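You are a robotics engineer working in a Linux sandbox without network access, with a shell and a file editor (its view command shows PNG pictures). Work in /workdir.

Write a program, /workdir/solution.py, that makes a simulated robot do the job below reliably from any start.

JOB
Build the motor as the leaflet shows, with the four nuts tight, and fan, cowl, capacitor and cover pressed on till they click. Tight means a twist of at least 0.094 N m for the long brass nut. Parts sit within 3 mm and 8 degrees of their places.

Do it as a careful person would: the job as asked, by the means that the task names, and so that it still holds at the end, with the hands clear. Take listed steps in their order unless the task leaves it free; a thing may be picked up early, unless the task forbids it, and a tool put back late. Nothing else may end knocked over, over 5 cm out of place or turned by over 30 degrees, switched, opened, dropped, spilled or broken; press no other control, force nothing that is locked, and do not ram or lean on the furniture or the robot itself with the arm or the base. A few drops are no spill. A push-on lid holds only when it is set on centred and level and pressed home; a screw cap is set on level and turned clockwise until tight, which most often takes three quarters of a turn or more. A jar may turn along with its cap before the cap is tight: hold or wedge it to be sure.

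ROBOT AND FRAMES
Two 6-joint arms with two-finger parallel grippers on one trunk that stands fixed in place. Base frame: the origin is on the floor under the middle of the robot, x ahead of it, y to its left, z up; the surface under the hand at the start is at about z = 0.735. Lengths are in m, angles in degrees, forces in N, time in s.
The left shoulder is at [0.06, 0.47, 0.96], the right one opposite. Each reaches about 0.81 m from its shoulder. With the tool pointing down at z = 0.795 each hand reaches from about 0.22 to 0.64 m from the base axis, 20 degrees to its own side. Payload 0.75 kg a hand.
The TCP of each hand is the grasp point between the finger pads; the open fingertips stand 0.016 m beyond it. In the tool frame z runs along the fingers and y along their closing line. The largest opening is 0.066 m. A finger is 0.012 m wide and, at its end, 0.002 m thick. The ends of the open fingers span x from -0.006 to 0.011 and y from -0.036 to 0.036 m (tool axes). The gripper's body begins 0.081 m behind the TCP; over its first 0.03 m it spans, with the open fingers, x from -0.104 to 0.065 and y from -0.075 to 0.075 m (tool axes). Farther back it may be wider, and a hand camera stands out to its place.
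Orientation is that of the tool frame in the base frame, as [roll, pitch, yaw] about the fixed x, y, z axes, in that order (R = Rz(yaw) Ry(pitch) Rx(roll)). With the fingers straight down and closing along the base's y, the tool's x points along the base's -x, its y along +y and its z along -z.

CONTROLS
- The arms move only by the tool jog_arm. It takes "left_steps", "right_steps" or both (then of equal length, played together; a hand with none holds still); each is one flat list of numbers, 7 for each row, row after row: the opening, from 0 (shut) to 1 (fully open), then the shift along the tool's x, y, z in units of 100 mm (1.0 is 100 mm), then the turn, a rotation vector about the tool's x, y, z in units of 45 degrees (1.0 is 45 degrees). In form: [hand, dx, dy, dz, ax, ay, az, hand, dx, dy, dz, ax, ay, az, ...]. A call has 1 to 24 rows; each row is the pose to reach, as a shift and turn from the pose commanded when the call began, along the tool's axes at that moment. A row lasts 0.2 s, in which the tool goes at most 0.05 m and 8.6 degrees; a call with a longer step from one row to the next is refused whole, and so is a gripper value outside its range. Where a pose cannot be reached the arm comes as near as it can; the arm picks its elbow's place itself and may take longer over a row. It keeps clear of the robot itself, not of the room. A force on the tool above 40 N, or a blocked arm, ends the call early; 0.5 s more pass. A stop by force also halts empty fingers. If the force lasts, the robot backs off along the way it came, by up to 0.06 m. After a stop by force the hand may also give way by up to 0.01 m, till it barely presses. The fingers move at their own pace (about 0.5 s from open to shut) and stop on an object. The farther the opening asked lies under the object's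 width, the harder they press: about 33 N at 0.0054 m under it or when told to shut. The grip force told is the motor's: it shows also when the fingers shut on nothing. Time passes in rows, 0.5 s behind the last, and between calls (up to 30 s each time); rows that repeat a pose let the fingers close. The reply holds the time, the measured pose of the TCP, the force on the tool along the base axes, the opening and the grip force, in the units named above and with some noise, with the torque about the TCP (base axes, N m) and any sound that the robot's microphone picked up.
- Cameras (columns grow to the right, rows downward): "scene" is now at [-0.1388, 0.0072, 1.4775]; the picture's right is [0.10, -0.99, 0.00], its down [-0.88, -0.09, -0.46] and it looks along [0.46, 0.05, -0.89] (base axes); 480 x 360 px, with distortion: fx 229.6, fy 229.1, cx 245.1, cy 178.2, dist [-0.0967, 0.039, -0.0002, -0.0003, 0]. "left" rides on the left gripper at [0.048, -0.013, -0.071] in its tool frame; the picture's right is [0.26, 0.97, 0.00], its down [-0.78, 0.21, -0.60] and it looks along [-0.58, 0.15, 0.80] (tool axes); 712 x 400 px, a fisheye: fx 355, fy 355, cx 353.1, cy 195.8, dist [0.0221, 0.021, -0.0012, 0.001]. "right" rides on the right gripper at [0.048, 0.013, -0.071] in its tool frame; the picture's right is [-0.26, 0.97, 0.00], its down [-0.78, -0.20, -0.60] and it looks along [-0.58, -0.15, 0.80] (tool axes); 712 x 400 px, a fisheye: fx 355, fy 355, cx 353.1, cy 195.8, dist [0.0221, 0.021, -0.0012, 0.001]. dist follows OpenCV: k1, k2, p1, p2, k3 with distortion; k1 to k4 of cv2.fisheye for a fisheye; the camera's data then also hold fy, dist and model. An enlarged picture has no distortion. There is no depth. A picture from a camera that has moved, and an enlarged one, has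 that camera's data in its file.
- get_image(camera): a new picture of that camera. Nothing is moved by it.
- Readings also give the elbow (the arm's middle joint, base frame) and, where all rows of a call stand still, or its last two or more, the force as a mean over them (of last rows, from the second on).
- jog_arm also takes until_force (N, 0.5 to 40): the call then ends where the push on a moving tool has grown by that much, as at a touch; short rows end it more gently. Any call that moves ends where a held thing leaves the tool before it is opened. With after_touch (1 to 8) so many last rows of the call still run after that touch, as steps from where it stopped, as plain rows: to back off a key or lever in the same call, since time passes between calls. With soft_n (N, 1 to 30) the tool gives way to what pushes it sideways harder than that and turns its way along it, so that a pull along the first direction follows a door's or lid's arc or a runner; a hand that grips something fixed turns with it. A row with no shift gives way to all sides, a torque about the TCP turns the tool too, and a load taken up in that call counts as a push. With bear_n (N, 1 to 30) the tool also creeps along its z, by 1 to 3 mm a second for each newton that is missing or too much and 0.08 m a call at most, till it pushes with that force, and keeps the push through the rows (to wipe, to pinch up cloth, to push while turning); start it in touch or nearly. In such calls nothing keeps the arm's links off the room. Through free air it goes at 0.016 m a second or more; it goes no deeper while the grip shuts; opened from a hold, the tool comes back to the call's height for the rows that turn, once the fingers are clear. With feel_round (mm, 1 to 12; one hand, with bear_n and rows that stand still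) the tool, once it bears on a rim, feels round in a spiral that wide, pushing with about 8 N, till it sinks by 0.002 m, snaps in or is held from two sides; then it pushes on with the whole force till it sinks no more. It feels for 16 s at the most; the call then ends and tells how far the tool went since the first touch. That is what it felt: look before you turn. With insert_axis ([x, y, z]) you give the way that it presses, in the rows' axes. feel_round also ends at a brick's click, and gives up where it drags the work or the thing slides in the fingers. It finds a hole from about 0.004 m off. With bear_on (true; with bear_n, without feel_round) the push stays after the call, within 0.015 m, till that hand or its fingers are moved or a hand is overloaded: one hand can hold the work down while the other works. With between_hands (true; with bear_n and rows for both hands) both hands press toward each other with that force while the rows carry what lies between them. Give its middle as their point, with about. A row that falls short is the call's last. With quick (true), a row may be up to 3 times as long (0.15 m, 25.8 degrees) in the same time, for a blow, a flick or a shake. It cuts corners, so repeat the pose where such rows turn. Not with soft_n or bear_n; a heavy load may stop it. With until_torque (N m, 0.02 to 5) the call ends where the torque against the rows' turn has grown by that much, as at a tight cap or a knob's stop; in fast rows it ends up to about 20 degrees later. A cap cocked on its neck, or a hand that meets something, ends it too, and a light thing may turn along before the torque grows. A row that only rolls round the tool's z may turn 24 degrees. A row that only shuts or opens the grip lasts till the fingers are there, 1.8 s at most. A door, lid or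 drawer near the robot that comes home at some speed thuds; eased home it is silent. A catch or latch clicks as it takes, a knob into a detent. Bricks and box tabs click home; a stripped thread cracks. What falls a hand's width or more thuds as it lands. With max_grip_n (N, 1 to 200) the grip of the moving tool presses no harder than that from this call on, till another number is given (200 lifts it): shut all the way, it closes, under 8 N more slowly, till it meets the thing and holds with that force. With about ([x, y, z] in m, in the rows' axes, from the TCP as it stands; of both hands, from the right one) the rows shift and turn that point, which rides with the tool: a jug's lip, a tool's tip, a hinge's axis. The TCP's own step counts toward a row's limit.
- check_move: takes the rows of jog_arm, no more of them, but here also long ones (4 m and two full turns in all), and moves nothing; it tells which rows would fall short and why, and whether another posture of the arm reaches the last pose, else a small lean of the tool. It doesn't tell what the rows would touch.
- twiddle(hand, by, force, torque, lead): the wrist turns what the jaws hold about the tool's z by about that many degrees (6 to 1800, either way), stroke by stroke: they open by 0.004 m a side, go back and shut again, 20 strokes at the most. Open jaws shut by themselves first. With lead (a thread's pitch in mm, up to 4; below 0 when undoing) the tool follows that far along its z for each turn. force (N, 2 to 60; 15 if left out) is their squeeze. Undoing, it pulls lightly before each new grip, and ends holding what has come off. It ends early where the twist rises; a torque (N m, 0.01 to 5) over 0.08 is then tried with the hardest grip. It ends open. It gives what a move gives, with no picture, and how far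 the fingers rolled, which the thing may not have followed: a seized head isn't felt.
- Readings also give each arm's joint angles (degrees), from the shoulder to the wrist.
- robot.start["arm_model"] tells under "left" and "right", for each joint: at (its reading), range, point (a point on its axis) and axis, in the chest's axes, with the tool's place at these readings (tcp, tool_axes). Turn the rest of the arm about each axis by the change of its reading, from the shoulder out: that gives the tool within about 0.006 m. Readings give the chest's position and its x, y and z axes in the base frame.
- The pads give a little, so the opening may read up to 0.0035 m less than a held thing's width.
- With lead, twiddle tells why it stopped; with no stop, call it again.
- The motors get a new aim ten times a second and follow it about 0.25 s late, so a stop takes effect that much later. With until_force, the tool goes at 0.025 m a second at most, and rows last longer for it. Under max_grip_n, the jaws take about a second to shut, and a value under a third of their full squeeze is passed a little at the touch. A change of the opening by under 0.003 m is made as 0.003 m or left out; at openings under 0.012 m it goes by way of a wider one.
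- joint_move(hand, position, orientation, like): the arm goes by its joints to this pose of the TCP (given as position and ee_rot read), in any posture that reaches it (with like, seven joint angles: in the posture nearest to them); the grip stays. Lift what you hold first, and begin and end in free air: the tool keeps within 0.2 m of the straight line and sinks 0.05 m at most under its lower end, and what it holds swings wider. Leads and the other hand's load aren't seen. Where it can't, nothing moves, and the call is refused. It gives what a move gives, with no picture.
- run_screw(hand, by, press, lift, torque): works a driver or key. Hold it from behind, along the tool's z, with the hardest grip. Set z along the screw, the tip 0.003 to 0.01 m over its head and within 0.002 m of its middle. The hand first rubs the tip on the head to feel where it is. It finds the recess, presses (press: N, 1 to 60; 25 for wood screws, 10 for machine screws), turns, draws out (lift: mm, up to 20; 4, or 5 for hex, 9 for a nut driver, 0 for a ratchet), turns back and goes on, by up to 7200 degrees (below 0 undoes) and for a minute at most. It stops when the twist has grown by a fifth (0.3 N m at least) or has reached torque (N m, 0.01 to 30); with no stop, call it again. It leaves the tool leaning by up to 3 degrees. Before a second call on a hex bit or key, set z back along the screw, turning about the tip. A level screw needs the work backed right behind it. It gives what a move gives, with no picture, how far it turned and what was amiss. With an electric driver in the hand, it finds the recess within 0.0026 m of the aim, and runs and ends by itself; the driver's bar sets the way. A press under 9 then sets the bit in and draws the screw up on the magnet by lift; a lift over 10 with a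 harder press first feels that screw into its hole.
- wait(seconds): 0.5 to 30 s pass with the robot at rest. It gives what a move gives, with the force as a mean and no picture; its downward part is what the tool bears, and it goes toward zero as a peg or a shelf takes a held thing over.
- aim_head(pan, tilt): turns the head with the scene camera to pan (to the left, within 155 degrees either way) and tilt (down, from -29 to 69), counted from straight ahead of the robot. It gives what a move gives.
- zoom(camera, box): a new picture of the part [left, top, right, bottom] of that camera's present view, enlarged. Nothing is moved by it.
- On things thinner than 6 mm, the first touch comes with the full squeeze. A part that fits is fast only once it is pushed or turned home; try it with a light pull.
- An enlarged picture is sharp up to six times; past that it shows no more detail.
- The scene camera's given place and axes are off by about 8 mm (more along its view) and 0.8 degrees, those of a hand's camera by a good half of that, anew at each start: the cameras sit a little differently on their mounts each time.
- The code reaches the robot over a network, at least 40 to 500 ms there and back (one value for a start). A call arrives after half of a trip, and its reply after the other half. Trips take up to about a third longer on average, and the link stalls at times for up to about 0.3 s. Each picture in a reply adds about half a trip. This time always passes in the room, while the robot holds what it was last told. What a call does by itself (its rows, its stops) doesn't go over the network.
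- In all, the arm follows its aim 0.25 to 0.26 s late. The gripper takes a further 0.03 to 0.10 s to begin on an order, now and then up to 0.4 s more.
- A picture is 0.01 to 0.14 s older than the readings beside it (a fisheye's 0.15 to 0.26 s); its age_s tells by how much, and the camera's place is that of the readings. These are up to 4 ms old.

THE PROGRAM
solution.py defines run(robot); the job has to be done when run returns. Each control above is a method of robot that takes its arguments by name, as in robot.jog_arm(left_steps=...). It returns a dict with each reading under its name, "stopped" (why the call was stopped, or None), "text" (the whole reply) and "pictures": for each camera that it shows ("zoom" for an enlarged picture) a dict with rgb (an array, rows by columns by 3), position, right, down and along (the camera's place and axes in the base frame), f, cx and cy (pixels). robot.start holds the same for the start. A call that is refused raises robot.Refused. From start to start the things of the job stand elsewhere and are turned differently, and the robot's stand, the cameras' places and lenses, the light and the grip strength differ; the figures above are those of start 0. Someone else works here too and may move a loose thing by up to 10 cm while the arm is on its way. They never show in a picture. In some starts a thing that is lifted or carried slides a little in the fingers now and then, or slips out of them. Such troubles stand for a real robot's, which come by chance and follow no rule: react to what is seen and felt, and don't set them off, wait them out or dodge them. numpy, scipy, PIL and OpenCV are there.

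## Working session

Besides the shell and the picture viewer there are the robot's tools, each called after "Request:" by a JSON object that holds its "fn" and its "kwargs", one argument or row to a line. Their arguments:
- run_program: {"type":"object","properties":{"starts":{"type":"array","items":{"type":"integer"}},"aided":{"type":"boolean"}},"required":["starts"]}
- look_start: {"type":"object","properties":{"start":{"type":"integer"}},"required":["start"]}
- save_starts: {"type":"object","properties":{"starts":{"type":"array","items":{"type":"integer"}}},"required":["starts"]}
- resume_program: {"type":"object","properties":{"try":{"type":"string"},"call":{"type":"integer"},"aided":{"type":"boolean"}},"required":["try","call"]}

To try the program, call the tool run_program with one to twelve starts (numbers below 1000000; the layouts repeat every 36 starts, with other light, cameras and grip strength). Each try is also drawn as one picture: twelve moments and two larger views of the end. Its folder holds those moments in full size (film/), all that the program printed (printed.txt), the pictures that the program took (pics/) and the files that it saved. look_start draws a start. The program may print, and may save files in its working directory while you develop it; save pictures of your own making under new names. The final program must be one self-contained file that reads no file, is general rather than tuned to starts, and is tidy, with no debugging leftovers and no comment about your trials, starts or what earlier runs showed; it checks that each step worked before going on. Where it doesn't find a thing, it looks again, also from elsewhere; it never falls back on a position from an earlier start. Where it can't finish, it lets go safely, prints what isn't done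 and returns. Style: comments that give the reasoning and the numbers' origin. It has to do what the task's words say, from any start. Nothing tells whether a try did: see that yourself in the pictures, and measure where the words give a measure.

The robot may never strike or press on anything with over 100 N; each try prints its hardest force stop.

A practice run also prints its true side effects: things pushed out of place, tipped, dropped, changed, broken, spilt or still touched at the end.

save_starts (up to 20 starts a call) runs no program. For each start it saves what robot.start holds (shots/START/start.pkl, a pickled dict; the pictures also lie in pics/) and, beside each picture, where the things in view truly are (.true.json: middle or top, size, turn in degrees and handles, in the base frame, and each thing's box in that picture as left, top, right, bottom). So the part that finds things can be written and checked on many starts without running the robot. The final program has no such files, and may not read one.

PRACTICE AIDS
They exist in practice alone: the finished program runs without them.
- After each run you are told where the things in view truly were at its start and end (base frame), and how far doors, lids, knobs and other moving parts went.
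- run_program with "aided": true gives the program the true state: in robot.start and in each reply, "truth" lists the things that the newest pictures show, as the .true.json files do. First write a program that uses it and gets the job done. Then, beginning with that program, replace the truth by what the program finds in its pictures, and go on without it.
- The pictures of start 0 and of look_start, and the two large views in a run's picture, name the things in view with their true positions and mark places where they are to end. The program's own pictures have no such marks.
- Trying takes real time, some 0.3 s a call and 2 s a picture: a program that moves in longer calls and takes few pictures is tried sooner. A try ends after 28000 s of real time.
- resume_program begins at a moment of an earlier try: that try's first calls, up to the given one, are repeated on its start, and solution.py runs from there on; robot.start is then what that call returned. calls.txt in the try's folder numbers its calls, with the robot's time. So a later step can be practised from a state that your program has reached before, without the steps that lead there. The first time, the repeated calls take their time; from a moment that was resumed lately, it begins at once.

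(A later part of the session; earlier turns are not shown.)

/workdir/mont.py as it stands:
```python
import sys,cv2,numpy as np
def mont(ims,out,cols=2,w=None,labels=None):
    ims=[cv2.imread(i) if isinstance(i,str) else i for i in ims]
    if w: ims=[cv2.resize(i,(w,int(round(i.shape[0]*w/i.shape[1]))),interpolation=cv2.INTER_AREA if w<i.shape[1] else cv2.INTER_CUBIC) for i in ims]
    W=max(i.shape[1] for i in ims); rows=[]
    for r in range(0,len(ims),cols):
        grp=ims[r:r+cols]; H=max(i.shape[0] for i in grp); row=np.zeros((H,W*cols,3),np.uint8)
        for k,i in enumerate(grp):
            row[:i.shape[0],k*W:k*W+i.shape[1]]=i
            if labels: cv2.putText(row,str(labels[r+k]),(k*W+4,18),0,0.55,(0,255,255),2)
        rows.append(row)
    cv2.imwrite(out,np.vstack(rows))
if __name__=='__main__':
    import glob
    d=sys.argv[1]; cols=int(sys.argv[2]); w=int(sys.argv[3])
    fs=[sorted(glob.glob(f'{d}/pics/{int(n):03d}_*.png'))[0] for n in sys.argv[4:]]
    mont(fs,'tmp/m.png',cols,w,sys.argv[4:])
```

```bash
cd /workdir && cat src/m2_vision.py src/m7_setup.py
```

```text
# ---------------------------------------------------------------- models of solid things

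class Shape:
    """A rigid thing: the edges that a camera sees on it, and the solids that hide edges and block hands.

    All sizes are given in mm. An edge with a radius is a rounded one or a cylinder's wall: it shows
    where the line of sight grazes it.
    """

    def __init__(self):
        self.edges = np.zeros((0, 7))  # point, tangent, signed radius
        self.tubes, self.hulls = [], []

    def edge(self, points, tangents, radius):
        for r in (radius, -radius) if radius else (0,):
            self.edges = np.vstack([self.edges, np.c_[points * MM, unit(tangents), np.full(len(points), r * MM)]])
        return self

    def line(self, a, b, count=10, radius=0):
        a, b = np.array(a, float), np.array(b, float)
        share = (np.arange(count)[:, None] + 0.75) / (count + 0.5)
        return self.edge(a + share * (b - a), np.tile(b - a, (count, 1)), radius)

    def loop(self, corners, count=10, radius=0):
        for a, b in zip(corners, np.roll(corners, 1, axis=0)):
            self.line(a, b, count, radius)
        return self

    def ring(self, r, z, at=(0, 0), count=40, radius=0):
        a = (np.arange(count) + 0.3) * 2 * np.pi / count
        points = np.c_[at[0] + r * np.cos(a), at[1] + r * np.sin(a), np.full(count, z)]
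        return self.edge(points, np.c_[-np.sin(a), np.cos(a), 0 * a], radius)

    def wall(self, r, low, high, at=(0, 0), count=10):
        return self.line((*at, low), (*at, high), count, r)

    def tube(self, inner, outer, low, high, at=(0, 0)):
        self.tubes.append(np.array([*at, inner, outer, low, high]) * MM)
        return self

    def prism(self, outline, low, high):
        """A convex solid on a counter-clockwise outline."""
        outline = np.array(outline, float)[:, :2] * MM
        along = np.roll(outline, -1, axis=0) - outline
        normal = unit(np.c_[along[:, 1], -along[:, 0]])
        self.hulls.append(np.vstack([np.c_[normal, 0 * normal[:, 0], (normal * outline).sum(1)],
                                     [0, 0, 1, high * MM], [0, 0, -1, -low * MM]]))
        return self

    def rounded_block(self, hx, hy, low, high, radius, at=(0, 0), count=16):
        for z in (low + radius, high - radius):
            self.loop(rectangle(hx - radius, hy - radius, z, at), count, radius)
        self.prism(rectangle(hx - radius, hy - radius, 0, at), low, high)
        return self.prism(rectangle(hx, hy, 0, at), low + radius, high - radius)

    def add(self, other, T):
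        """Take in another shape that stands upright at T."""
        R, p = T[:3, :3], T[:3, 3]
        self.edges = np.vstack([self.edges, np.c_[apply(T, other.edges[:, :3]), other.edges[:, 3:6] @ R.T, other.edges[:, 6]]])
        self.tubes += [np.r_[apply(T, [*tube[:2], 0])[:2], tube[2:4], tube[4:] + p[2]] for tube in other.tubes]
        self.hulls += [np.c_[hull[:, :3] @ R.T, hull[:, 3] + hull[:, :3] @ R.T @ p] for hull in other.hulls]
        return self

    def outline(self, eye):
        """The edges' points and tangents as seen from `eye`, both in the shape's own frame."""
        P, T, r = self.edges[:, :3], self.edges[:, 3:6], self.edges[:, 6:]
        out = eye - P
        out -= (out * T).sum(1, keepdims=True) * T
        far = np.maximum(np.linalg.norm(out, axis=1, keepdims=True), np.abs(r) + 1e-6)
        out /= far
        return P + r * r / far * out + r * np.sqrt(1 - (r / far) ** 2) * np.cross(T, out), T

    def hides(self, P, eye, skin):
        """Which points lie behind the solids, each made thinner by `skin`."""
        D = eye - P
        D = np.where(np.abs(D) < 1e-9, 1e-9, D)
        flat = D[:, 0] ** 2 + D[:, 1] ** 2
        hidden = np.zeros(len(P), bool)
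        for x, y, inner, outer, low, high in self.tubes:
            ox, oy = P[:, 0] - x, P[:, 1] - y
            mid = -(ox * D[:, 0] + oy * D[:, 1]) / flat
            miss = (ox * ox + oy * oy) / flat - mid * mid
            half = np.sqrt(np.maximum((outer - skin) ** 2 / flat - miss, 0))
            t0, t1 = (low + skin - P[:, 2]) / D[:, 2], (high - skin - P[:, 2]) / D[:, 2]
            enter = np.maximum(np.maximum(mid - half, np.minimum(t0, t1)), 0)
            leave = np.minimum(np.minimum(mid + half, np.maximum(t0, t1)), 1)
            bore = np.sqrt(np.maximum((inner + skin) ** 2 / flat - miss, 0)) * (inner > 0)
            hidden |= (enter < leave) & ~((mid - bore <= enter) & (leave <= mid + bore))
        for hull in self.hulls:
            speed = D @ hull[:, :3].T
            t = (hull[:, 3] - skin - P @ hull[:, :3].T) / np.where(np.abs(speed) < 1e-12, 1e-12, speed)
            enter = np.where(speed < 0, t, 0).max(1, initial=0)
            hidden |= enter < np.where(speed >= 0, t, 1).min(1, initial=1)
        return hidden

    def distance(self, P, beyond=np.inf):
        """How far points lie outside the solids (a lower bound near the corners of prisms), up to `beyond`."""
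        gap = np.full(len(P), beyond)
        if not len(P):
            return gap
        least, most = P.min(0), P.max(0)
        for x, y, inner, outer, low, high in self.tubes:
            if (least < np.array([x + outer, y + outer, high]) + beyond).all() and (most > np.array([x - outer, y - outer, low]) - beyond).all():
                r = np.hypot(P[:, 0] - x, P[:, 1] - y)
                dr = np.maximum(r - outer, inner - r) if inner else r - outer
                dz = np.maximum(low - P[:, 2], P[:, 2] - high)
                gap = np.minimum(gap, np.where((dr > 0) & (dz > 0), np.hypot(dr, dz), np.maximum(dr, dz)))
        for hull in self.hulls:
            if (np.minimum(hull[:, :3] * least, hull[:, :3] * most).sum(1) - hull[:, 3]).max() < beyond:
                gap = np.minimum(gap, (hull[:, :3] @ P.T - hull[:, 3:]).max(0))
        return gap


def rectangle(hx, hy, z, at=(0, 0)):
    return [(at[0] + sx * hx, at[1] + sy * hy, z) for sx, sy in ((1, 1), (-1, 1), (-1, -1), (1, -1))]


# ---------------------------------------------------------------- pictures

class View:
    """A picture with its lens, the camera's pose as best known, and what is known to block the sight."""

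    def __init__(self, picture, camera=None, blockers=()):
        self.rgb = picture["rgb"]
        self.focal = np.array([picture["f"], picture.get("fy", picture["f"])])
        self.centre = np.array([picture["cx"], picture["cy"]])
        self.model, self.dist = picture.get("model"), picture.get("dist")
        self.given = pose(picture["position"], Rotation.from_matrix(
            np.array([picture["right"], picture["down"], picture["along"]]).T).as_matrix())
        self.camera = self.given if camera is None else camera
        self.blockers = list(blockers)
        # The square root evens out the grain between dark and bright parts.
        self.tone = np.sqrt(self.rgb.astype(np.float32) + 4)
        self._smooth = {}

    def smooth(self, sigma):
        if sigma not in self._smooth:
            self._smooth[sigma] = cv2.GaussianBlur(self.tone, (0, 0), sigma)
        return self._smooth[sigma]

    def project(self, points):
        X = apply(inverse(self.camera), np.atleast_2d(points))
        if self.model == "fisheye":
            r = np.maximum(np.hypot(X[:, 0], X[:, 1]), 1e-12)
            angle = np.arctan2(r, X[:, 2])
            xy = X[:, :2] * (angle * np.polyval([*self.dist[::-1], 1], angle ** 2) / r)[:, None]
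        else:
            xy = X[:, :2] / np.maximum(X[:, 2:], 1e-4)
            if self.model:  # the head camera's tangential terms are under a tenth of a pixel
                xy = xy * np.polyval([self.dist[1], self.dist[0], 1], (xy ** 2).sum(1))[:, None]
        return xy * self.focal + self.centre

    def rays(self, pixels):
        xy = (np.atleast_2d(pixels) - self.centre) / self.focal
        seen = np.maximum(np.linalg.norm(xy, axis=1), 1e-12)
        r = seen
        if self.model:
            terms = [*self.dist[::-1], 1] if self.model == "fisheye" else [self.dist[1], self.dist[0], 1]
            for _ in range(8):
                r = seen / np.polyval(terms, r * r)
        angle = r if self.model == "fisheye" else np.arctan(r)
        return np.c_[xy * (np.sin(angle) / seen)[:, None], np.cos(angle)] @ self.camera[:3, :3].T

    def on_level(self, pixels, z):
        eye, rays = self.camera[:3, 3], self.rays(pixels)
        return eye + rays * ((z - eye[2]) / np.minimum(rays[:, 2], -1e-3))[:, None]

    def pixels_per_metre(self, point):
        X = apply(inverse(self.camera), point)
        return self.focal[0] / (np.linalg.norm(X) if self.model == "fisheye" else max(X[2], 0.02))

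    def contains(self, pixels, margin=3):
        height, width = self.rgb.shape[:2]
        return ((pixels >= margin) & (pixels <= [width - 1 - margin, height - 1 - margin])).all(-1)

    def blocked(self, points, skin=-1.0 * MM):
        hidden = np.zeros(len(points), bool)
        for shape, T in self.blockers:
            back = inverse(T)
            hidden |= shape.hides(apply(back, points), apply(back, self.camera[:3, 3]), skin)
        return hidden

    def outline(self, shape, T):
        """The visible edge points of a shape at T: in space, in the picture, and the normals there."""
        eye = apply(inverse(T), self.camera[:3, 3])
        P, tangent = shape.outline(eye)
        seen = ~shape.hides(P, eye, 0.1 * MM)
        P, tangent = apply(T, P[seen]), tangent[seen] @ T[:3, :3].T
        uv = self.project(P)
        seen = self.contains(uv) & ~self.blocked(P)
        P, uv = P[seen], uv[seen]
        along = unit(self.project(P + 1e-4 * tangent[seen]) - uv)
        return P, uv, np.c_[along[:, 1], -along[:, 0]]

    def edges_near(self, uv, normal, reach):
        """For each point, the offset along its normal (pixels) and the strength of the likeliest edge."""
        steps = np.arange(-reach - 1.5, reach + 1.6, 0.5)
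        across = np.c_[-normal[:, 1], normal[:, 0]]
        profile = sum(sample(self.smooth(0.9), (uv + k * across)[:, None] + steps[:, None] * normal[:, None])
                      for k in (-1.5, 0, 1.5)) / 3
        slope, steps = np.linalg.norm(profile[:, 2:] - profile[:, :-2], axis=2), steps[1:-1]
        middle = slope[:, 1:-1]
        merit = np.where((middle >= slope[:, :-2]) & (middle > slope[:, 2:]),
                         np.sqrt(middle) * np.exp(-(steps[1:-1] / reach) ** 2), 0)
        i, j = np.arange(len(uv)), merit.argmax(1) + 1
        a, b, c = slope[i, j - 1], slope[i, j], slope[i, j + 1]
        offset = steps[j] + 0.25 * np.clip((a - c) / np.minimum(a - 2 * b + c, -1e-6), -1, 1)
        return offset, b * (merit.max(1) > 0)

    def edge_fit(self, uv, normal, sigma):
        """0 to 1 for each point: is there an edge that runs the expected way?"""
        key = ("slopes", sigma)
        if key not in self._smooth:
            gx, gy = (cv2.Sobel(self.smooth(sigma), cv2.CV_32F, k, 1 - k, scale=sigma / 8) for k in (1, 0))
            xx, xy, yy = (gx * gx).sum(2), (gx * gy).sum(2), (gy * gy).sum(2)
            # Doubled angle, as light-to-dark and dark-to-light count alike; 0.2 is a faint but real edge.
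            self._smooth[key] = np.dstack([xx - yy, 2 * xy]) / (xx + yy + 0.2 ** 2)[..., None]
        doubled = np.stack([normal[..., 0] ** 2 - normal[..., 1] ** 2, 2 * normal[..., 0] * normal[..., 1]], -1)
        agree = (sample(self._smooth[key], uv, cv2.BORDER_CONSTANT) * doubled).sum(-1)
        return np.maximum(agree, 0) ** 2


def sample(image, pixels, border=cv2.BORDER_REPLICATE):
    """Bilinear samples at an array of pixel positions of two or three dimensions."""
    grid = np.asarray(pixels, np.float32)
    out = cv2.remap(image, grid if grid.ndim == 3 else grid[None], None, cv2.INTER_LINEAR, borderMode=border)
    return out if grid.ndim == 3 else out[0]


# ---------------------------------------------------------------- fitting models to pictures

def seek(view, shape, guesses, radius, grain, level=True):
    """Slide each guessed pose over the picture, `radius` metres at most; return the best pose and its score.

    The pose found keeps its height if `level`, else its distance from the camera.
    """
    best = (guesses[0], 0.0)
    for T in guesses:
        P, uv, normal = view.outline(shape, T)
        if len(P) < 12:
            continue
        keep = slice(None, None, 1 + len(P) // 250)
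        middle = P.mean(0)
        scale = view.pixels_per_metre(middle)
        step = float(np.clip(round(grain * scale), 1, 6))
        ticks = np.arange(-int(radius * scale / step), int(radius * scale / step) + 1) * step
        shifts = np.array([s for s in itertools.product(ticks, ticks) if np.hypot(*s) <= radius * scale])
        scores = np.concatenate([view.edge_fit(uv[keep] + part[:, None], normal[keep], step).mean(1)
                                 for part in np.array_split(shifts, 1 + len(shifts) // 4000)])
        if scores.max() > best[1]:
            pixel, eye = view.project(middle) + shifts[scores.argmax()], view.camera[:3, 3]
            there = (view.on_level(pixel, middle[2]) if level
                     else eye + view.rays(pixel) * np.linalg.norm(middle - eye))[0]
            best = (shifted(T, there - middle), scores.max())
    return best


def fit(items, T, spread, reaches, prior=None):
    """Refine a pose on the edges of (view, shape) pairs.

    `spread` gives the standard deviations of shift and turn about `prior` (or T); `reaches` how far
    (metres) edges are sought in each round. Returns the pose and the share of edge points that agree.
    """
    prior = T if prior is None else prior
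    stiff = np.diag(1 / np.square(spread))
    agree = 0.0
    for reach in reaches:
        rows, misses, trust, slack = [], [], [], []
        for view, shape in items:
            P, uv, normal = view.outline(shape, T)
            if len(P) < 6:
                continue
            scale = view.pixels_per_metre(P.mean(0))
            offset, strength = view.edges_near(uv, normal, max(reach * scale, 2.0))
            pull = np.column_stack([((view.project(P + d) - uv) * normal).sum(1) / 1e-4 for d in 1e-4 * np.eye(3)])
            rows.append(np.c_[pull, np.cross(P - T[:3, 3], pull)] / scale)
            misses.append(offset / scale)
            trust.append(np.clip((strength - 0.1) / 0.4, 0, 1))
            slack.append(np.full(len(P), max(reach / 3, 0.6 / scale)))
        if not rows:
            return T, 0.0
        J, miss, trust, slack = (np.concatenate(x) for x in (rows, misses, trust, slack))
        step = np.zeros(6)
        for _ in range(4):
            weight = trust / (1 + ((miss - J @ step) / slack) ** 2) ** 2
            # Neighbouring points share the model's errors: all together count as 40 points good to 0.15 mm.
            weight = weight * min(1, 40 / max(weight.sum(), 1e-9)) / np.maximum(0.15 * MM, slack / 3) ** 2
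            step = np.linalg.solve(J.T * weight @ J + stiff, J.T @ (weight * miss) - stiff @ difference(T, prior))
        T = nudged(T, step)
        agree = np.mean((np.abs(miss - J @ step) < 1.5 * slack) & (trust > 0.2))
    return T, agree
# ---------------------------------------------------------------- setting up

TRAY_HEIGHT = 0.735 - TABLE  # in the robot's frame, on a table as high as the robot's description says


class Head:
    """The head camera. It finds the motor base, and so its own place in the bench frame."""

    def __init__(self, link):
        self.link = link
        for pan, tilt, x, y in ((0, 52, 0.47, 0), (15, 50, 0.45, 0.2), (-15, 50, 0.45, -0.2), (0, 42, 0.6, 0)):
            link.call("aim_head", pan=pan, tilt=tilt)
            link.call("wait", seconds=0.5)
            self.lens, self.to_bench = View(link.picture("scene")), np.eye(4)
            if self.find_motor(np.array([x, y, TRAY_HEIGHT])):
                return
        raise Trouble("the motor base is not in sight")

    def zoom(self, at, half):
        """An enlarged picture about a point, of `half` pixels of the plain picture to each side."""
        self.lens.camera = self.to_bench @ self.lens.given
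        middle = np.clip(self.lens.project(at)[0], half, np.array(self.lens.rgb.shape[1::-1]) - half)
        view = View(self.link.picture("scene", [*(middle - half), *(middle + half)]))
        view.camera = self.to_bench @ view.given
        return view

    def views(self):
        """The tray and the table round it, in eight pictures that are enlarged as far as they stay sharp."""
        return [self.zoom(np.array([x, y, 10]) * MM, 40) for x in (-100, 110) for y in (-360, -120, 120, 360)]

    def find_motor(self, near):
        view = self.zoom(near, 62)
        guesses = [pose(near + [x, y, 0], rot_z(turn * DEG)) for x in (-0.07, 0.07) for y in (-0.12, 0, 0.12) for turn in (-4, 0, 4)]
        T, _ = seek(view, BASE, guesses, 0.1, 2 * MM)
        T, _ = fit([(view, BASE)], T, spread(10, 3, 0.5, 3), np.array([4, 3, 2, 1.5, 1]) * MM)
        self.to_bench = inverse(T)
        # The tray is nine times as wide as the base, so it fixes the camera's errors much better.
        kit = Shape().add(BASE, np.eye(4)).add(TRAY_SHAPE, np.eye(4))
        for kind, at in NESTS:
            kit.add(kind.shape, pose(np.array(at) * MM))
        X, agree = fit([(view, kit) for view in self.views()], np.eye(4), spread(20, 20, 1.5, 2),
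                       np.array([12, 8, 6, 4, 3, 2, 1.5, 1, 0.8]) * MM)
        print("head %.2f" % agree)  # DEV
        self.to_bench = inverse(T @ X)
        return agree > 0.55

    @property
    def stand(self):
        """The robot's base frame in the bench frame, to about 25 mm. Any tilt of the tray is the camera's own."""
        T, eye = inverse(self.to_bench), self.lens.given[:3, 3]
        level = rot(np.cross(T[:3, 2], UP))
        return inverse(pose(eye + level @ (T[:3, 3] - eye), rot_z(yaw_of(level @ T[:3, :3]))))


def fix_on_base(arm, view, doubt):
    """Improve the arm's geometry from a view of the motor base, which may lie `doubt` metres beside where it should."""
    sight = unit(-view.camera[:3, 3])
    guesses = [pose(sight * depth * doubt, rot(sight * roll * doubt))
               for depth in (-0.3, 0, 0.3) for roll in np.linspace(-4, 4, 3 + 2 * int(doubt / (10 * MM)))]
    T, _ = seek(view, BASE, guesses, doubt, 2 * MM, level=False)
    T, agree = fit([(view, BASE)], T, np.repeat([30 * MM, 5 * DEG], 3), np.array([6, 5, 4, 3, 2, 1.5, 1, 0.7, 0.5]) * MM)
    print("cal", arm.side, round(agree, 2), d6(difference(T, np.eye(4))))  # DEV
    if agree > 0.68:
        arm.geometry.add_fix(view.q, inverse(T) @ view.tool)


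def calibrate(arm, stand):
    """Measure how the camera sits on the hand; then look at the motor base from postures that differ in every joint."""
    rest = rest_joints(arm.side)
    if not arm.find_fingers():
        arm.swing(rest + [0, 0, 0, 0, -25 * DEG, 0], hold=2)  # before another background
        if not arm.find_fingers():
            raise Trouble(f"the {arm.side} hand's camera does not make out the fingers")
    arm.geometry = Geometry(arm.side, stand)
    toward, fixes = azimuth(arm, np.zeros(3)), arm.geometry.fixes
    for turn, lean, sight in ((0, 15, 38), (0, 38, 52), (-45, 25, 42), (45, 25, 42), (20, 0, 45), (-20, 8, 22),
                              (30, 40, 52), (-30, 40, 52), (0, 0, 30), (0, 25, 45), (-15, 15, 35)):
        R = tool_axes(toward + turn * DEG, lean * DEG)
        # The fingertips stay 45 mm above the rods, and more while it is not known where they are. The camera sees
        # the flange at `sight` degrees from straight down.
        tip = (ROD_TOP + (45 if fixes else 70)) * MM * UP
        eye = tip + R @ (arm.eye[:3, 3] - FINGERTIP)
        back = rot_z(toward + turn * DEG) @ [-(eye[2] - FLANGE_TOP * MM) * np.tan(sight * DEG), 0, 0]
        T = pose(tip - R @ FINGERTIP + back - eye * [1, 1, 0], R)
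        options = [arm.geometry.joints(shifted(T, rot_z(toward) @ [-nearer * MM, 0, 0])) for nearer in range(0, 90, 10)]
        options = [q for q in options if within_limits(q)]
        if options and len(fixes) < 6:
            arm.swing(options[0], hold=2)
            fix_on_base(arm, arm.look(50 * MM * UP, 0.25 if fixes else 0.32), (55, 20, 15, 10)[min(len(fixes), 3)] * MM)
    arm.swing(rest)
    if len(fixes) < 4:
        raise Trouble(f"the {arm.side} hand's camera does not make out the motor base")
```

```bash
cd /workdir && cat dev.py replay.py devlog.py brief.sh && cat mock.py | head -150
```

```text
import glob,pickle,json,sys,time
from mont import mont
for f in sorted(glob.glob('/workdir/src/m[0-9]_*.py')): exec(compile(open(f).read(),f,'exec'))
np.set_printoptions(precision=2,suppress=True,linewidth=200)
from scipy.optimize import least_squares
def load(d): return pickle.load(open(glob.glob(f'/workdir/runs/{d}/log.pkl')[0],'rb'))
def jr(side,rep):
    m=1 if side=='right' else -1
    return np.radians(np.array(rep[side+'_joint angles'])[[0,1,3,4,5,6]]*[m,1,1,m,1,m])
def tr(side,rep): return pose(rep[side+'_position'],Rotation.from_euler('xyz',rep[side+'_ee_rot'],degrees=True).as_matrix())
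def paint(view,items,s=1,gamma=1.0):
    im=cv2.resize(view.rgb[:,:,::-1],None,fx=s,fy=s,interpolation=cv2.INTER_CUBIC)
    if gamma!=1: im=(255*(im/255.)**gamma).astype(np.uint8)
    cols=[(0,255,0),(0,0,255),(255,255,0),(255,0,255),(0,255,255)]
    for k,(shape,T) in enumerate(items):
        for u,v in view.outline(shape,T)[1]: cv2.circle(im,(int(round(((u+.5)*s-.5)*16)),int(round(((v+.5)*s-.5)*16))),14,cols[k%5],-1,cv2.LINE_AA,4)
    return im
def d6(d): return f"{d[:3]*1000} {np.degrees(d[3:])}"
def bundle(items,make,D,reaches,spread,fixed=(),verbose=True):
    """items: list of dict(view,T,key,arg); poses shared by key; make(D,arg)->Shape. Joint fit of dims and poses."""
    keys=[k for k in D if k not in fixed]; D=dict(D); pk=sorted(set(i['key'] for i in items),key=str); T0={i['key']:i['T'] for i in items}; T=dict(T0)
    for reach in reaches:
        A=[];B=[];W=[];S=[]
        for it in items:
            v=it['view']; X=T[it['key']]; sh=make(D,it.get('arg')); eye=apply(inverse(X),v.camera[:3,3])
            P0,tg=sh.outline(eye); P=apply(X,P0); uv=v.project(P); ok=~sh.hides(P0,eye,0.1*MM)&v.contains(uv)&~v.blocked(P)
            if ok.sum()<6: continue
            P=P[ok]; uv=uv[ok]; al=unit(v.project(P+1e-4*tg[ok]@X[:3,:3].T)-uv); n=np.c_[al[:,1],-al[:,0]]
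            sc=v.pixels_per_metre(P.mean(0)); off,st=v.edges_near(uv,n,max(2,reach*sc))
            pull=np.column_stack([((v.project(P+d)-uv)*n).sum(1)/1e-4 for d in 1e-4*np.eye(3)])/sc
            J=np.zeros((len(P),len(keys)+6*len(pk))); j=len(keys)+6*pk.index(it['key']); J[:,j:j+6]=np.c_[pull,np.cross(P-X[:3,3],pull)]
            for j,k in enumerate(keys):
                J[:,j]=((apply(X,make({**D,k:D[k]+0.01},it.get('arg')).outline(eye)[0])[ok]-P)*pull).sum(1)/0.01/MM
            A.append(J);B.append(off/sc);W.append(np.clip((st-.1)/.4,0,1)*it.get('w',1));S.append(np.full(len(P),max(reach/3,.6/sc)))
        A,B,W,S=map(np.concatenate,(A,B,W,S)); x=np.zeros(A.shape[1])
        K=np.r_[np.full(len(keys),1/(3*MM)**2),np.tile(1/np.square(spread),len(pk))]; x0=np.r_[np.zeros(len(keys)),np.concatenate([difference(T[k],T0[k]) for k in pk])]
        for _ in range(5):
            w=W/(1+((B-A@x)/S)**2)**2/(0.4*MM)**2; H=A.T*w@A+np.diag(K); x=np.linalg.solve(H,A.T@(w*B)-K*x0)
        for j,k in enumerate(keys): D[k]+=x[j]/MM
        for j,k in enumerate(pk): T[k]=nudged(T[k],x[len(keys)+6*j:][:6])
    sd=np.sqrt(np.diag(np.linalg.inv(H)))/MM
    if verbose: print('med res mm',np.median(np.abs(B-A@x)[W>.5])/MM,{k:f'{D[k]:.2f}~{sd[j]:.2f}' for j,k in enumerate(keys)})
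    return D,T
class Pic(dict):
    def __missing__(s,k):
        if k=='rgb': return cv2.imread(s['file'])[:,:,::-1].copy()
        raise KeyError(k)
def load2(d):
    d=glob.glob(f'/workdir/runs/{d}')[-1]; log,notes=pickle.load(open(d+'/log.pkl','rb'))
    fs=[f for f in sorted(glob.glob(d+'/pics/*.png'),key=lambda f:int(f.split('/')[-1].split('_')[0]))]
    n=sum(len(r.get('pictures') or {}) for m,k,r in log[1:]); fs=fs[len(fs)-n:]; i=0
    for m,k,r in log[1:]:
        for c in (r.get('pictures') or {}): r['pictures'][c]=Pic(r['pictures'][c],file=fs[i]); i+=1
    return log,notes
def noted_view(log,note):
    i,tag,k=note; v=View(list(log[i][2]['pictures'].values())[0],k['camera']); v.tool=k.get('tool')
    if 'width' in k: v.blockers=[(hand_solids(k['width']),k['tool'])]
    return v
def state(run,name):
    import base64,zlib,io
    log,notes=load(run); k=[n for n in notes if n[1]=='checkpoint' and n[2]['name']==name][-1]
    class U(pickle.Unpickler):
        def persistent_load(s,p): return None if p[0]=='robot' else globals()[p[1]] if p[0]=='g' else np.zeros(p[1],p[2]) if p[0]=='z' else pickle.loads(p[1])
    return U(io.BytesIO(zlib.decompress(base64.b64decode(k[2]['state'])))).load(),log,notes
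def restored(run,k):
    """A Mechanic in the state that replay.py froze."""
    S=pickle.load(open(f'/workdir/tmp/{run}_states.pkl','rb'))[k]; log,notes=load2(run); KK={k.name:k for k in KIT}
    class Rb:
        start=log[0][2]
        def note(s,*a,**k): pass
    m=object.__new__(Mechanic); m.link=Link(Rb()); m.arms=[Arm(m.link,s) for s in ('left','right')]
    m.link.readings=[r for _,_,r in log[:S['i']+1] if 'left_position' in r][-1]
    m.bench=Bench(S['stand']); m.bench.base[:]=S['base']
    for n,T,f in S['parts']: p=Part(KK[n],T); p.fitted=f; m.bench.parts.append(p)
    for a,s in zip(m.arms,S['arms']):
        a.geometry=Geometry(a.side,s['stand']); a.geometry._set(s['numbers']); a.eye,a.given_eye,a.aim,a.opening,a.held=s['eye'],s['given_eye'],s['aim'],s['opening'],s['held']
        if s['load'] is not None:
            a.load=m.bench.parts[s['load']]; g=object.__new__(Grasp); g.__dict__.update(s['grasp']); a.plan=Plan(0,a.load,None,a,g)
    m.eyes=[]; m.sought=[]; m.doubted=set(); m.looked_from={}
    return m,S,log,notes
"""python3 replay.py RUN [upto] : replays a run's own solution.py on its logged replies; freezes the state at each Trouble into tmp/RUN_states.pkl"""
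import sys,os,pickle,glob,builtins
import dev
run=sys.argv[1]; upto=int(sys.argv[2]) if len(sys.argv)>2 else 10**9
log,notes=dev.load2(run); d=glob.glob(f'/workdir/runs/{run}')[-1]
os.makedirs(f'tmp/rp_{run}',exist_ok=True); os.chdir(f'tmp/rp_{run}')
import types; mod=types.ModuleType('sol'); sys.modules['sol']=mod; G=mod.__dict__
exec(compile(open(d+'/solution.py').read(),'sol','exec'),G)
class End(BaseException): pass
class R:
    class Refused(Exception): pass
    i=0; start=log[0][2]
    def __getattr__(s,n):
        def f(**k):
            R.i+=1
            if R.i>=min(len(log),upto): snap('end'); raise End()
            if log[R.i][0]!=n: builtins.print('diverged at',R.i,n,log[R.i][0]); snap('diverged'); raise End()
            rep=dict(log[R.i][2])
            if rep.get('pictures'): rep['pictures']={c:{**p,'rgb':p['rgb']} for c,p in rep['pictures'].items()}
            return rep
        return f
states=[]; M=[]
def snap(why):
    if not M: return
    m=M[0]; f=sys._getframe(2); loc={}
    while f:
        if f.f_code.co_name=='route': loc={'goal':f.f_locals['goal'],'side':f.f_locals['arm'].side}
        f=f.f_back
    arms=[dict(side=a.side,stand=a.geometry.stand,numbers=a.geometry.numbers,eye=a.eye,given_eye=a.given_eye,aim=a.aim,opening=a.opening,held=a.held,load=m.bench.parts.index(a.load) if a.load else None,
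               grasp=dict(a.plan.grasp.__dict__) if a.load else None) for a in m.arms]
    states.append(dict(why=why,i=R.i,arms=arms,base=m.bench.base.copy(),stand=m.bench.fixed[2][1],parts=[(p.kind.name,p.pose.copy(),p.fitted) for p in m.bench.parts],to_bench=m.head.to_bench,**loc))
    pickle.dump(states,open(f'/workdir/tmp/{run}_states.pkl','wb')); builtins.print(run,len(states)-1,R.i,why,flush=True)
T=G['Trouble']
def init(s,msg): Exception.__init__(s,msg); snap(msg)
T.__init__=init
wi=G['Workshop'].__init__
def winit(s,robot): wi(s,robot); M.append(s)
G['Workshop'].__init__=winit
G['Log'].save=lambda s: None
try: G['run'](R())
except End: pass
import pickle, time, traceback, os, base64, zlib
np.set_printoptions(precision=2, suppress=True, linewidth=200)
def d6(d): return f"{d[:3]*1000} {np.degrees(d[3:])}"
class Log:
    def __init__(s, robot): s.r=robot; s.log=[('start',{},robot.start)]; s.start=robot.start; s.Refused=robot.Refused; s.notes=[]; s.truth={}
    def __getattr__(s, n):
        def f(**k):
            t0=time.time(); rep=getattr(s.r,n)(**k); keep=dict(rep); keep['real']=time.time()-t0
            if rep.get('pictures'): keep['pictures']={c:{a:b for a,b in p.items() if a!='rgb'} for c,p in rep['pictures'].items()}
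            s.log.append((n,k,keep)); return rep
        return f
    def note(s, tag, **k): s.notes.append((len(s.log)-1,tag,k))
    def save(s): pickle.dump((s.log,s.notes),open('log.pkl','wb'))
def _globals_by_id(): return {id(v):k for k,v in globals().items() if isinstance(v,(Kind,Shape,Goal,type)) or callable(v)}
def freeze(obj):
    import io; names=_globals_by_id()
    class P(pickle.Pickler):
        def persistent_id(s,o):
            if isinstance(o,Log): return ('robot',)
            if isinstance(o,(Kind,Shape)) and id(o) in names: return ('g',names[id(o)])
            if isinstance(o,type) and o.__module__==Kind.__module__: return ('g',o.__name__)
            if isinstance(o,np.ndarray) and o.ndim==3 and o.size>50000: return ('z',o.shape,str(o.dtype))
            if isinstance(o,dict) and 'truth' in o: return ('d',pickle.dumps({k:v for k,v in o.items() if k not in('truth','pictures')}))
        def reducer_override(s,o):
            if type(o).__module__==Kind.__module__ and not isinstance(o,type): return (object.__new__,(type(o),),o.__dict__)
            return NotImplemented
    b=io.BytesIO(); P(b,2).dump(obj); return base64.b64encode(zlib.compress(b.getvalue())).decode()
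def thaw(text,robot):
    import io
    class U(pickle.Unpickler):
        def persistent_load(s,p): return robot if p[0]=='robot' else globals()[p[1]] if p[0]=='g' else np.zeros(p[1],p[2]) if p[0]=='z' else pickle.loads(p[1])
    return U(io.BytesIO(zlib.decompress(base64.b64decode(text)))).load()
def checkpoint(robot,name,obj):
    robot.wait(seconds=0.5); robot.note('checkpoint',name=name,state=freeze(obj)); robot.save()
def run(robot):
    t0=time.time(); c0=time.process_time(); robot=Log(robot)
    try: main(robot)
    except Exception: print(traceback.format_exc()); say(traceback.format_exc()[-300:])
    robot.save(); say('calls',len(robot.log),'real %.0f cpu %.0f'%(time.time()-t0,time.process_time()-c0))
import builtins
_out=open('out.txt','w')
def print(*a,**k): builtins.print(*a,file=_out,flush=True)
def say(*a): print(*a); builtins.print(*a)

def describe(pl):
    T=pl.tool(0)
    return (f"{pl.part.kind.name} {pl.arm.side} lean {pl.grasp.lean/DEG:.0f} head {np.degrees(np.arctan2(-T[0,1],T[1,1])):.0f} cost {pl.cost:.1f}"+(f" drag {pl.drag/MM}" if pl.drag is not None and pl.drag.any() else '')
            +' above'*pl.from_above+(f" -> spot {pl.goal.at/MM} lying {pl.goal.lying} tilt {tilt_of(pl.R)/DEG:.0f}" if isinstance(pl.goal,Spot) else '')+(' ahead %.1f'%(pl.grasp.style[2]/MM) if pl.grasp.style[2] else ''))
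#!/bin/bash
# brief.sh RUN from to : compact log of a step
awk "/===== $2/,/===== $3/" /workdir/runs/$1/out.txt | grep -v "align\|^  File\|track\|search\|survey\|^ *~\|^    self\.\|^    raise\|^    return\|^    for \|^    if " | sed -E 's/measure ([0-9.]+) .* at (\[[^]]*\]) tilt/m \1 \2/; s/ +/ /g; s/grip \[([^]]*)\].*width/G [\1] w/; s/short ([-0-9.]+) \[([^,]*),([^,]*), ([-0-9.]+)\]/s\1 F\2\3 \4/; s/np.float64//g; s/^ //; s/locate (\[[^]]*\]) (\[[^]]*\]).* at/L \1 \2 at/; s/([0-9]\.[0-9])[0-9]+([] ])/\1\2/g' | cut -c1-${4:-90} | tr '\n' '|' | sed -E 's/\|(carry|plan|touch|t=)/\n\1/g'
"""python3 mock.py LAYOUT...: the whole job against an ideal kinematic robot with perfect sight (checks flow and planning only)"""
from dev import *
import builtins,traceback,io,os
src=open('devlog.py').read(); exec(src[src.index('def describe'):])
KK={k.name:k for k in KIT}; VERB=os.environ.get('V')
log0=load2('017_start0')[0]; START=log0[0][2]
class Mock:
    class Refused(Exception): pass
    def __init__(s,M,L):
        s.M=M; s.t=0; s.calls=0; s.pics=0; s.cmd={k:rest_joints(k) for k in SHOULDER}; s.q=dict(s.cmd); s.w={k:.066 for k in SHOULDER}; s.block=0; s.fz=0; s.heard=None; s.arms={}; s.rise=0
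        s.start=s.reply(); s.start['pictures']={k:{**p,'rgb':np.zeros((400,712,3),np.uint8)} for k,p in START['pictures'].items()}; s.minapart=(1,0)
    def note(s,*a,**k): pass
    def reply(s):
        r={'stopped':None,'text':'','time_s':s.t}
        for k in SHOULDER:
            T=forward(k,s.q[k]); r.update({k+'_position':T[:3,3].tolist(),k+'_ee_rot':Rotation.from_matrix(T[:3,:3]).as_euler('xyz',degrees=True).tolist(),k+'_gripper_width':s.w[k],k+'_contact_force':[0,0,s.fz],k+'_ft_torque':[0,0,0],k+'_finger_force':0,k+'_joint angles':[0]*7})
        if s.heard: r['heard']=s.heard; s.heard=None
        s.calls+=1; s.t+=.3; return r
    def settle(s,k):
        a=s.arms.get(k); c=s.cmd[k]+(a.sag(s.q[k]) if a else 0); c=s.cmd[k]+(a.sag(c) if a else 0); s.q[k]=np.clip(s.q[k],c-Arm.PLAY,c+Arm.PLAY)
    def joint_move(s,hand,position,orientation,like): s.cmd[hand]=joints_for(hand,pose(position,Rotation.from_euler('xyz',orientation,degrees=True).as_matrix())); s.settle(hand); s.t+=2; return s.reply()
    def wait(s,seconds): s.t+=seconds; return s.reply()
    def jog_arm(s,**k):
        side='left' if 'left_steps' in k else 'right'; rows=np.reshape(k[side+'_steps'],(-1,7)); T0=forward(side,s.cmd[side]); assert len(rows)<=24; last=np.zeros(7)
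        for r in rows:
            assert np.linalg.norm(r[1:4]-last[1:4])<=.5 and np.linalg.norm(rot_vector(rot(r[4:]*45*DEG)@rot(last[4:]*45*DEG).T))<8.6*DEG; last=r
            s.cmd[side]=joints_for(side,T0@nudged(np.eye(4),np.r_[r[1:4]*.1,r[4:]*45*DEG])); s.settle(side); w=max(r[0]*.066,s.block if r[0]==0 else 0); s.t+=.2+(.6 if abs(w-s.w[side])>.002 else 0); s.w[side]=w
            if len(s.arms)==2: s.minapart=min(s.minapart,(apart(*[arm_points(a,s.q[a.side]) for a in s.arms.values()]),s.t))
        if s.rise and 'max_grip_n' not in k and rows[-1][0]==0: s.w[side]+=.001
        s.t+=.5; return s.reply()
def job(n):
    seed,n=divmod(n,100); rng=np.random.default_rng(seed*100+n); M,L=pickle.load(open(f'tmp/lay{n}.pkl','rb')); R=Mock(M,L); G=vars(sys.modules['dev']); G['describe']=describe; out=[]
    G['print']=(builtins.print if VERB else lambda *a,**k: out.append(' '.join(map(str,a))))
    class H:
        def __init__(s,link): s.stand=pose(-M)
        def views(s): R.t+=3; return []
    def cal(arm,stand):
        arm.geometry=Geometry(arm.side,stand); R.arms[arm.side]=arm; R.t+=30
        if seed: arm.geometry._set(np.r_[rng.normal(0,1.8*DEG,6),np.zeros(12)])
        arm.eye=arm.given_eye=inverse(tr(arm.side,START))@arm.lens.given
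    class S:
        def __init__(s,b,views): s.b=b
        def run(s,believed,enough):
            s.b.parts+= believed if len(believed)+len(s.b.parts)>8 else [Part(KK[k],T) for k,T in L]; return []
    class V:
        def __init__(s,arm): s.tool=arm.tool; s.camera=arm.tool@arm.eye; s.blockers=[]; R.pics+=1; R.t+=.5
    G.update(Head=H,calibrate=cal,Search=S,fit=lambda items,T,*a,**k:(T,.9),seek=lambda v,sh,g,*a,**k:(g[0],.9)); Arm.look=lambda s,*a: V(s)
    class Mech(MechanicReal):
        nz={}
        def grip(s,plan,T,way): R.block=plan.grasp.width-.7*MM; super().grip(plan,T,way)
        def let_go(s,plan): R.block=0; R.rise=0; super().let_go(plan)
        def stroke(s,plan,z,sinks,steps):
            g=plan.goal; R.block=12.2*MM; s.nz[g]=max(s.nz.get(g,127.7*MM)-LEAD,g.home); R.rise=s.nz[g]<=g.home; return super().stroke(plan,z,sinks,steps)
        def measure(s,part,views,doubt,guesses):
            if not part.fitted: return part.pose,.9
            g=[g for _,gs in s.steps for g in gs if g.part is part][0]
            z=s.nz.get(g,127.7*MM) if g.kind is NUT else g.home+(2.4*MM+g.slack*(g.kind is not SPRING) if (g.clicks or seed>1) and not getattr(g,'tamped',0) else 0)
            return g.pose(z,guesses[0][:3,:3]),.9
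        def tamp(s,g,w,f): g.tamped=1; R.click=g.clicks; super().tamp(g,w,f); R.click=0
    def bear(s,point,force):
        R.fz=force; R.heard='snap' if force>17 and getattr(R,'click',0) else None; s.drive([s.aim]*4)
    Arm.bear=bear; G['Mechanic']=Mech
    def leaf(site): Mech.steps=leafletReal(site); return list(Mech.steps)
    G['leaflet']=leaf; t0=time.time()
    try: run(R)
    except Exception: out.append(traceback.format_exc())
    builtins.print('==',seed,n,M[:2],'sim %.0f s, calls %d, pics %d, cpu %.0f, arms apart %.0f at %.0f'%(R.t,R.calls,R.pics,time.time()-t0,R.minapart[0]/MM,R.minapart[1]))
    last=''
    for l in out:
        w=l.split(); key=' '.join(w[2:]) if w[0] in('plan','touch') else ''
        if w[0] in('plan','touch','carry'):
            if (float(w[w.index('cost')+1])>8 or 'spot' in l) and key!=last: builtins.print(l)
            last=key
        elif not l.startswith(' ') and w[0] not in('nut',) and 'missing []' not in l: builtins.print(l[:1500])
MechanicReal,leafletReal=Mechanic,leaflet
for n in map(int,sys.argv[1:]): job(n)
```

```bash
cd /workdir && (nohup python3 replay.py 019_start42 > tmp/rp42.txt 2>&1 &) ; sleep 3; grep -h "track" runs/019_*/out.txt | awk '{print int($2*10)/10}' | sort -n | uniq -c; grep -c "" runs/019_*/out.txt; tail -n 4 runs/019_*/printed.txt | cut -c1-220
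```

```text
     26 0
      9 0.1
      6 0.2
     20 0.3
     21 0.4
     58 0.5
     59 0.6
     20 0.7
     16 0.8
     13 0.9
      2 1
runs/019_start11/out.txt:753
runs/019_start17/out.txt:383
runs/019_start18/out.txt:356
runs/019_start36/out.txt:488
runs/019_start37/out.txt:865
runs/019_start38/out.txt:951
runs/019_start39/out.txt:658
runs/019_start40/out.txt:1018
runs/019_start41/out.txt:802
runs/019_start42/out.txt:182
runs/019_start43/out.txt:647
runs/019_start9/out.txt:964
==> runs/019_start11/printed.txt <==
  t=3674 no slinger ring is to be seen
time cap
spri 262, stat 628, roto 956, bear 1569, shie 1984
calls 1594 real 5339 cpu 825

==> runs/019_start17/printed.txt <==
FAILED rotor Trouble('no rotor is to be seen')
  t=2028 the capacitor has slipped out of the fingers
spri 258, stat 892, cove 1961, capa 2373
calls 900 real 3711 cpu 959

==> runs/019_start18/printed.txt <==
  t=1187 the rotor has shifted in the fingers
FAILED rotor Trouble('the rotor has shifted in the fingers')
spri 244, stat 761, cove 1292, capa 1462
calls 723 real 2405 cpu 344

==> runs/019_start36/printed.txt <==
  t=1067 the left arm was stopped: out of reach
FAILED slinger ring Trouble('the left arm was stopped: out of reach')
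spri 233, bear 292, stat 350, roto 409, shie 609, wash 927, fan 1154, cowl 1236, cove 1320, capa 1398
calls 806 real 2358 cpu 239

==> runs/019_start37/printed.txt <==
  t=3266 the capacitor is not where it was
FAILED capacitor Trouble('the capacitor is not where it was')
spri 176, bear 247, stat 305, roto 362, bear 418, shie 476, wash 742, nuts 2391, ring 2457, fan 2558, cowl 2639, cove 2866
calls 1681 real 6596 cpu 422

==> runs/019_start38/printed.txt <==
  t=3683 the fingers missed the fan
time cap
spri 219, stat 519, roto 766, bear 846, shie 968, nuts 3235
calls 2015 real 6522 cpu 727

==> runs/019_start39/printed.txt <==
  t=2135 no slinger ring is to be seen
FAILED slinger ring Trouble('no slinger ring is to be seen')
spri 211, bear 272, stat 358, roto 432, bear 570, shie 624, wash 891, fan 2258, cowl 2346, cove 2428, capa 2539
calls 1306 real 4383 cpu 270

==> runs/019_start40/printed.txt <==
  t=2596 no slinger ring is to be seen
FAILED slinger ring Trouble('no slinger ring is to be seen')
spri 171, bear 407, stat 504, roto 573, shie 875, wash 1487, fan 2712, cowl 2793, cove 2886, capa 3043
calls 1873 real 5140 cpu 583

==> runs/019_start41/printed.txt <==
  t=3534 the nut does not go in
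time cap
spri 295, stat 923, roto 1291, shie 2022
calls 1553 real 5644 cpu 915

==> runs/019_start42/printed.txt <==
  t=500 no stator is to be had
FAILED stator Trouble('no stator is to be had')
spri 205, bear 298, cove 640, capa 759
calls 394 real 1456 cpu 207

==> runs/019_start43/printed.txt <==
  t=3436 no washer is to be had
time cap
spri 255, stat 692, roto 1016, shie 1769
calls 1424 real 4937 cpu 991

==> runs/019_start9/printed.txt <==
FAILED slinger ring Trouble('no slinger ring is to be seen')
time cap
spri 215, bear 546, stat 638, roto 728, shie 1223
calls 1897 real 6632 cpu 885
```

```bash
cd /workdir && for r in 37 38 39 40; do echo == $r; grep "track\|=====" runs/019_start$r/out.txt | sed -E 's/=====/\n/; s/t=.*//; s/ +track ([0-9.]+) .* base/\1/' | tr '\n' ' ' | sed -E 's/ +/ /g; s/([0-9]\.[0-9])[0-9]+([] ])/\1\2/g'| cut -c1-1500; echo; done; grep "stroke" runs/019_start40/out.txt | head -40 | cut -c1-120
```

```text
== 37
 wave spring 0.9 [0. 0.] lower bearing 0.9 [0. 0.] stator 0.0 [0. 0.] rotor 0.0 [0. 0.] upper bearing 0.6 [0. 0.] top end shield 0.6 [0. 0.] washers 0.6 [0. 0.] 0.6 [0. 0.] 0.5 [0. 0.] 0.5 [0. 0.] nuts 0.5 [0. 0.] 0.5 [1.0 0.4] 0.5 [ 2.0 -1.5] 0.5 [ 1.1 -1.0] 0.5 [ 1.1 -1.0] 0.4 [ 0.3 -0. ] 0.5 [0.1 0.2] 0.5 [0.4 0.3] 0.6 [-0.5 1.5] 0.6 [-0.5 1.5] 0.6 [0.4 1.5] 0.6 [0.5 1.6] slinger ring 0.6 [0.3 1.2] fan 0.5 [0.3 1.2] 0.6 [0.3 1.2] cowl 0.7 [0.3 1.2] 0.7 [0.3 1.2] cover 0.5 [0.3 1.2] 0.6 [-0.0 2.6] capacitor 0.5 [-0.4 1.8] 0.4 [-0.4 1.8] 0.4 [-0.4 1.8] 0.4 [-0.4 1.8] 0.5 [-0.4 1.8] 0.4 [-0.3 0.8] 0.4 [-0.2 1.8] 

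== 38
 wave spring 0.9 [0. 0.] lower bearing stator 0.0 [-0.8 0.9] rotor 0.0 [-0.8 0.9] 0.0 [-0.8 0.9] 0.0 [-0.8 0.9] upper bearing 0.6 [-0.8 0.9] 0.5 [ 0.1 -0.1] top end shield 0.5 [ 0.1 -0.1] washers 0.5 [ 0.1 -0.1] 0.4 [ 0.1 -0.1] 0.6 [ 0.1 -0.1] 0.4 [ 0.1 -0.1] 0.6 [ 0.1 -0.1] 0.5 [ 0.1 -0.1] nuts 0.5 [ 0.1 -0.1] 0.5 [ 0.1 -0.1] 0.6 [ 0.1 -0.1] 0.6 [ 0.1 -0.1] 0.5 [ 0.1 -0.1] 0.4 [ 0.1 -0.1] 0.6 [-0.6 0.2] 0.3 [0.4 0.2] 0.4 [0.4 0.2] 0.5 [-0.1 1.4] 0.4 [0.7 0.9] 0.5 [0.7 0.9] slinger ring fan 0.3 [0.7 0.9] 0.3 [0.7 0.9] 0.3 [0.7 0.9] 0.3 [0.7 0.9] 

== 39
 wave spring 0.9 [0. 0.] lower bearing 0.9 [0. 0.] stator 0.0 [0. 0.] rotor 0.6 [0. 0.] upper bearing 0.6 [0. 0.] top end shield 0.5 [0. 0.] washers 0.6 [ 1.1 -0.3] 0.7 [0.1 0.0] 0.5 [0.1 0.0] 0.5 [0.1 0.0] nuts 0.5 [-0.3 -0.6] 0.6 [-0.3 -0.6] 0.6 [-0.3 -0.6] 0.6 [ 0.3 -0.1] 0.6 [ 0.3 -0.1] slinger ring fan 0.5 [ 0.3 -0.1] 0.6 [ 0.2 -1.1] cowl 0.5 [ 0.2 -1.1] 0.6 [ 0.4 -0.8] cover 0.6 [ 0.7 -0.7] 0.7 [ 0.7 -0.7] capacitor 0.6 [ 0.7 -0.7] 0.5 [ 0.7 -0.7] 

== 40
 wave spring 0.9 [0. 0.] lower bearing 0.9 [0. 0.] stator 0.0 [0. 0.] rotor 0.0 [0. 0.] upper bearing top end shield 0.7 [0. 0.] washers 0.6 [ 0.7 -0.6] 0.6 [ 0.0 -1.4] 0.5 [-0.4 -0.5] 0.5 [ 0.5 -0.7] 0.5 [ 0.5 -0.7] 0.5 [-0.4 -0.4] 0.5 [ 0.3 -0.1] 0.6 [ 1.2 -0.1] nuts 0.6 [-0.3 -0.9] 0.7 [0.3 0.0] 0.1 [0.3 0.0] 0.1 [0.3 0.0] 0.1 [0.3 0.0] 0.1 [0.3 0.0] slinger ring fan 0.4 [0.3 0.0] 0.5 [ 3.7 -1.4] cowl 0.4 [ 3.7 -1.4] 0.6 [ 4.2 -2.9] cover 0.5 [ 3.6 -3.7] 0.6 [ 3.4 -2.4] capacitor 0.6 [ 3.4 -2.4] 0.6 [ 4.5 -1.9] 

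    stroke z 127.3 [13.9 13.9] [ 0.06 -1.38 -0.19] [-3.0, 1.9, 0.1] [-0.01, -0.08, 0.02]
    stroke z 127.1 [13.9 13.9] [ 0.18 -1.26  0.84] [-4.1, 2.4, 0.2] [0.01, -0.08, 0.05]
    stroke z 126.9 [13.5 12.2] [ 0.62 -2.44  0.77] [-5.6, 2.0, 1.4] [0.0, -0.07, 0.03]
    stroke z 126.8 [12.1 12.2] [ 0.5  -0.96  1.09] [-7.5, 5.0, 1.6] [0.06, -0.03, 0.08]
    stroke z 126.6 [12.1 12.2] [ 0.21 -0.1   0.94] [-8.5, 5.5, 1.5] [0.02, -0.09, 0.02]
    stroke z 126.4 [12.1 12.1] [0.51 0.41 0.4 ] [-6.8, 3.5, 0.5] [0.02, -0.1, 0.05]
    stroke z 126.3 [12.1 12.1] [ 0.64  0.97 -0.07] [-5.8, 3.7, 1.3] [0.07, -0.05, 0.03]
    stroke z 126.1 [12.1 12.1] [ 0.55  0.8  -0.5 ] [-7.2, 5.6, -0.2] [0.1, -0.01, 0.05]
    stroke z 125.9 [12.1 12.1] [ 0.62  1.02 -0.11] [-4.3, 3.4, 0.2] [0.05, -0.12, 0.06]
    stroke z 125.8 [12.1 12.1] [ 0.94  1.53 -0.41] [-5.7, 3.7, 1.1] [0.05, -0.04, 0.03]
    stroke z 125.6 [12.1 12.1] [1.04 1.18 0.46] [-5.3, 2.8, 0.9] [0.07, -0.05, 0.06]
    stroke z 125.4 [12.1 12.1] [ 0.98  1.32 -0.59] [-5.4, 4.7, 0.4] [0.03, -0.08, 0.04]
    stroke z 125.2 [12.1 12.1] [ 0.91  1.56 -0.58] [-6.8, 4.6, 1.7] [0.11, -0.03, 0.05]
    stroke z 125.0 [12.1 12.1] [ 1.32  1.42 -0.09] [-7.3, 6.4, 1.2] [0.04, -0.06, 0.02]
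    stroke z 124.9 [12.1 12.1] [ 1.01  2.16 -0.24] [-5.1, 3.7, 0.1] [0.07, -0.07, 0.06]
    stroke z 124.7 [12.1 12.1] [1.2  1.77 0.19] [-5.7, 3.9, 1.0] [0.06, -0.04, 0.0]
    stroke z 124.5 [12.1 12.1] [ 1.36  2.05 -0.2 ] [-5.5, 3.7, 0.4] [0.06, -0.11, 0.04]
    stroke z 124.4 [12.1 12.1] [ 1.75  1.98 -0.71] [-5.5, 4.1, 2.1] [0.05, -0.12, 0.04]
    stroke z 124.2 [12.1 12.1] [ 1.74  2.29 -0.85] [-6.3, 4.0, 1.8] [0.06, -0.07, 0.02]
    stroke z 124.0 [12.1 12.1] [ 1.59  2.46 -0.62] [-3.0, 3.0, -0.2] [0.04, -0.1, 0.03]
    stroke z 123.9 [12.1 12.1] [ 1.71  2.29 -0.26] [-5.8, 3.3, 0.7] [0.08, -0.08, 0.01]
    stroke z 123.7 [12.1 12.1] [ 1.9   2.76 -0.91] [-4.8, 3.9, 0.9] [0.04, -0.05, 0.07]
    stroke z 123.5 [12.1 12.1] [ 1.83  2.73 -1.21] [-5.4, 3.7, -0.5] [0.05, -0.08, 0.06]
    stroke z 123.4 [12.1 12.1] [2.23 2.42 0.4 ] [-5.6, 3.9, 1.0] [0.05, -0.09, 0.08]
    stroke z 122.5 [12.1 12.1] [ 1.59  3.49 -0.13] [-5.3, 3.3, 0.6] [0.07, -0.08, 0.09]
    stroke z 122.4 [11.9 12.1] [1.95 3.16 0.05] [-5.6, 3.6, 0.2] [0.1, -0.13, 0.08]
    strokes = self.persist(lambda attempt: self.screw_on(goal, attempt))
    strokes = self.persist(lambda attempt: self.screw_on(goal, attempt))
```

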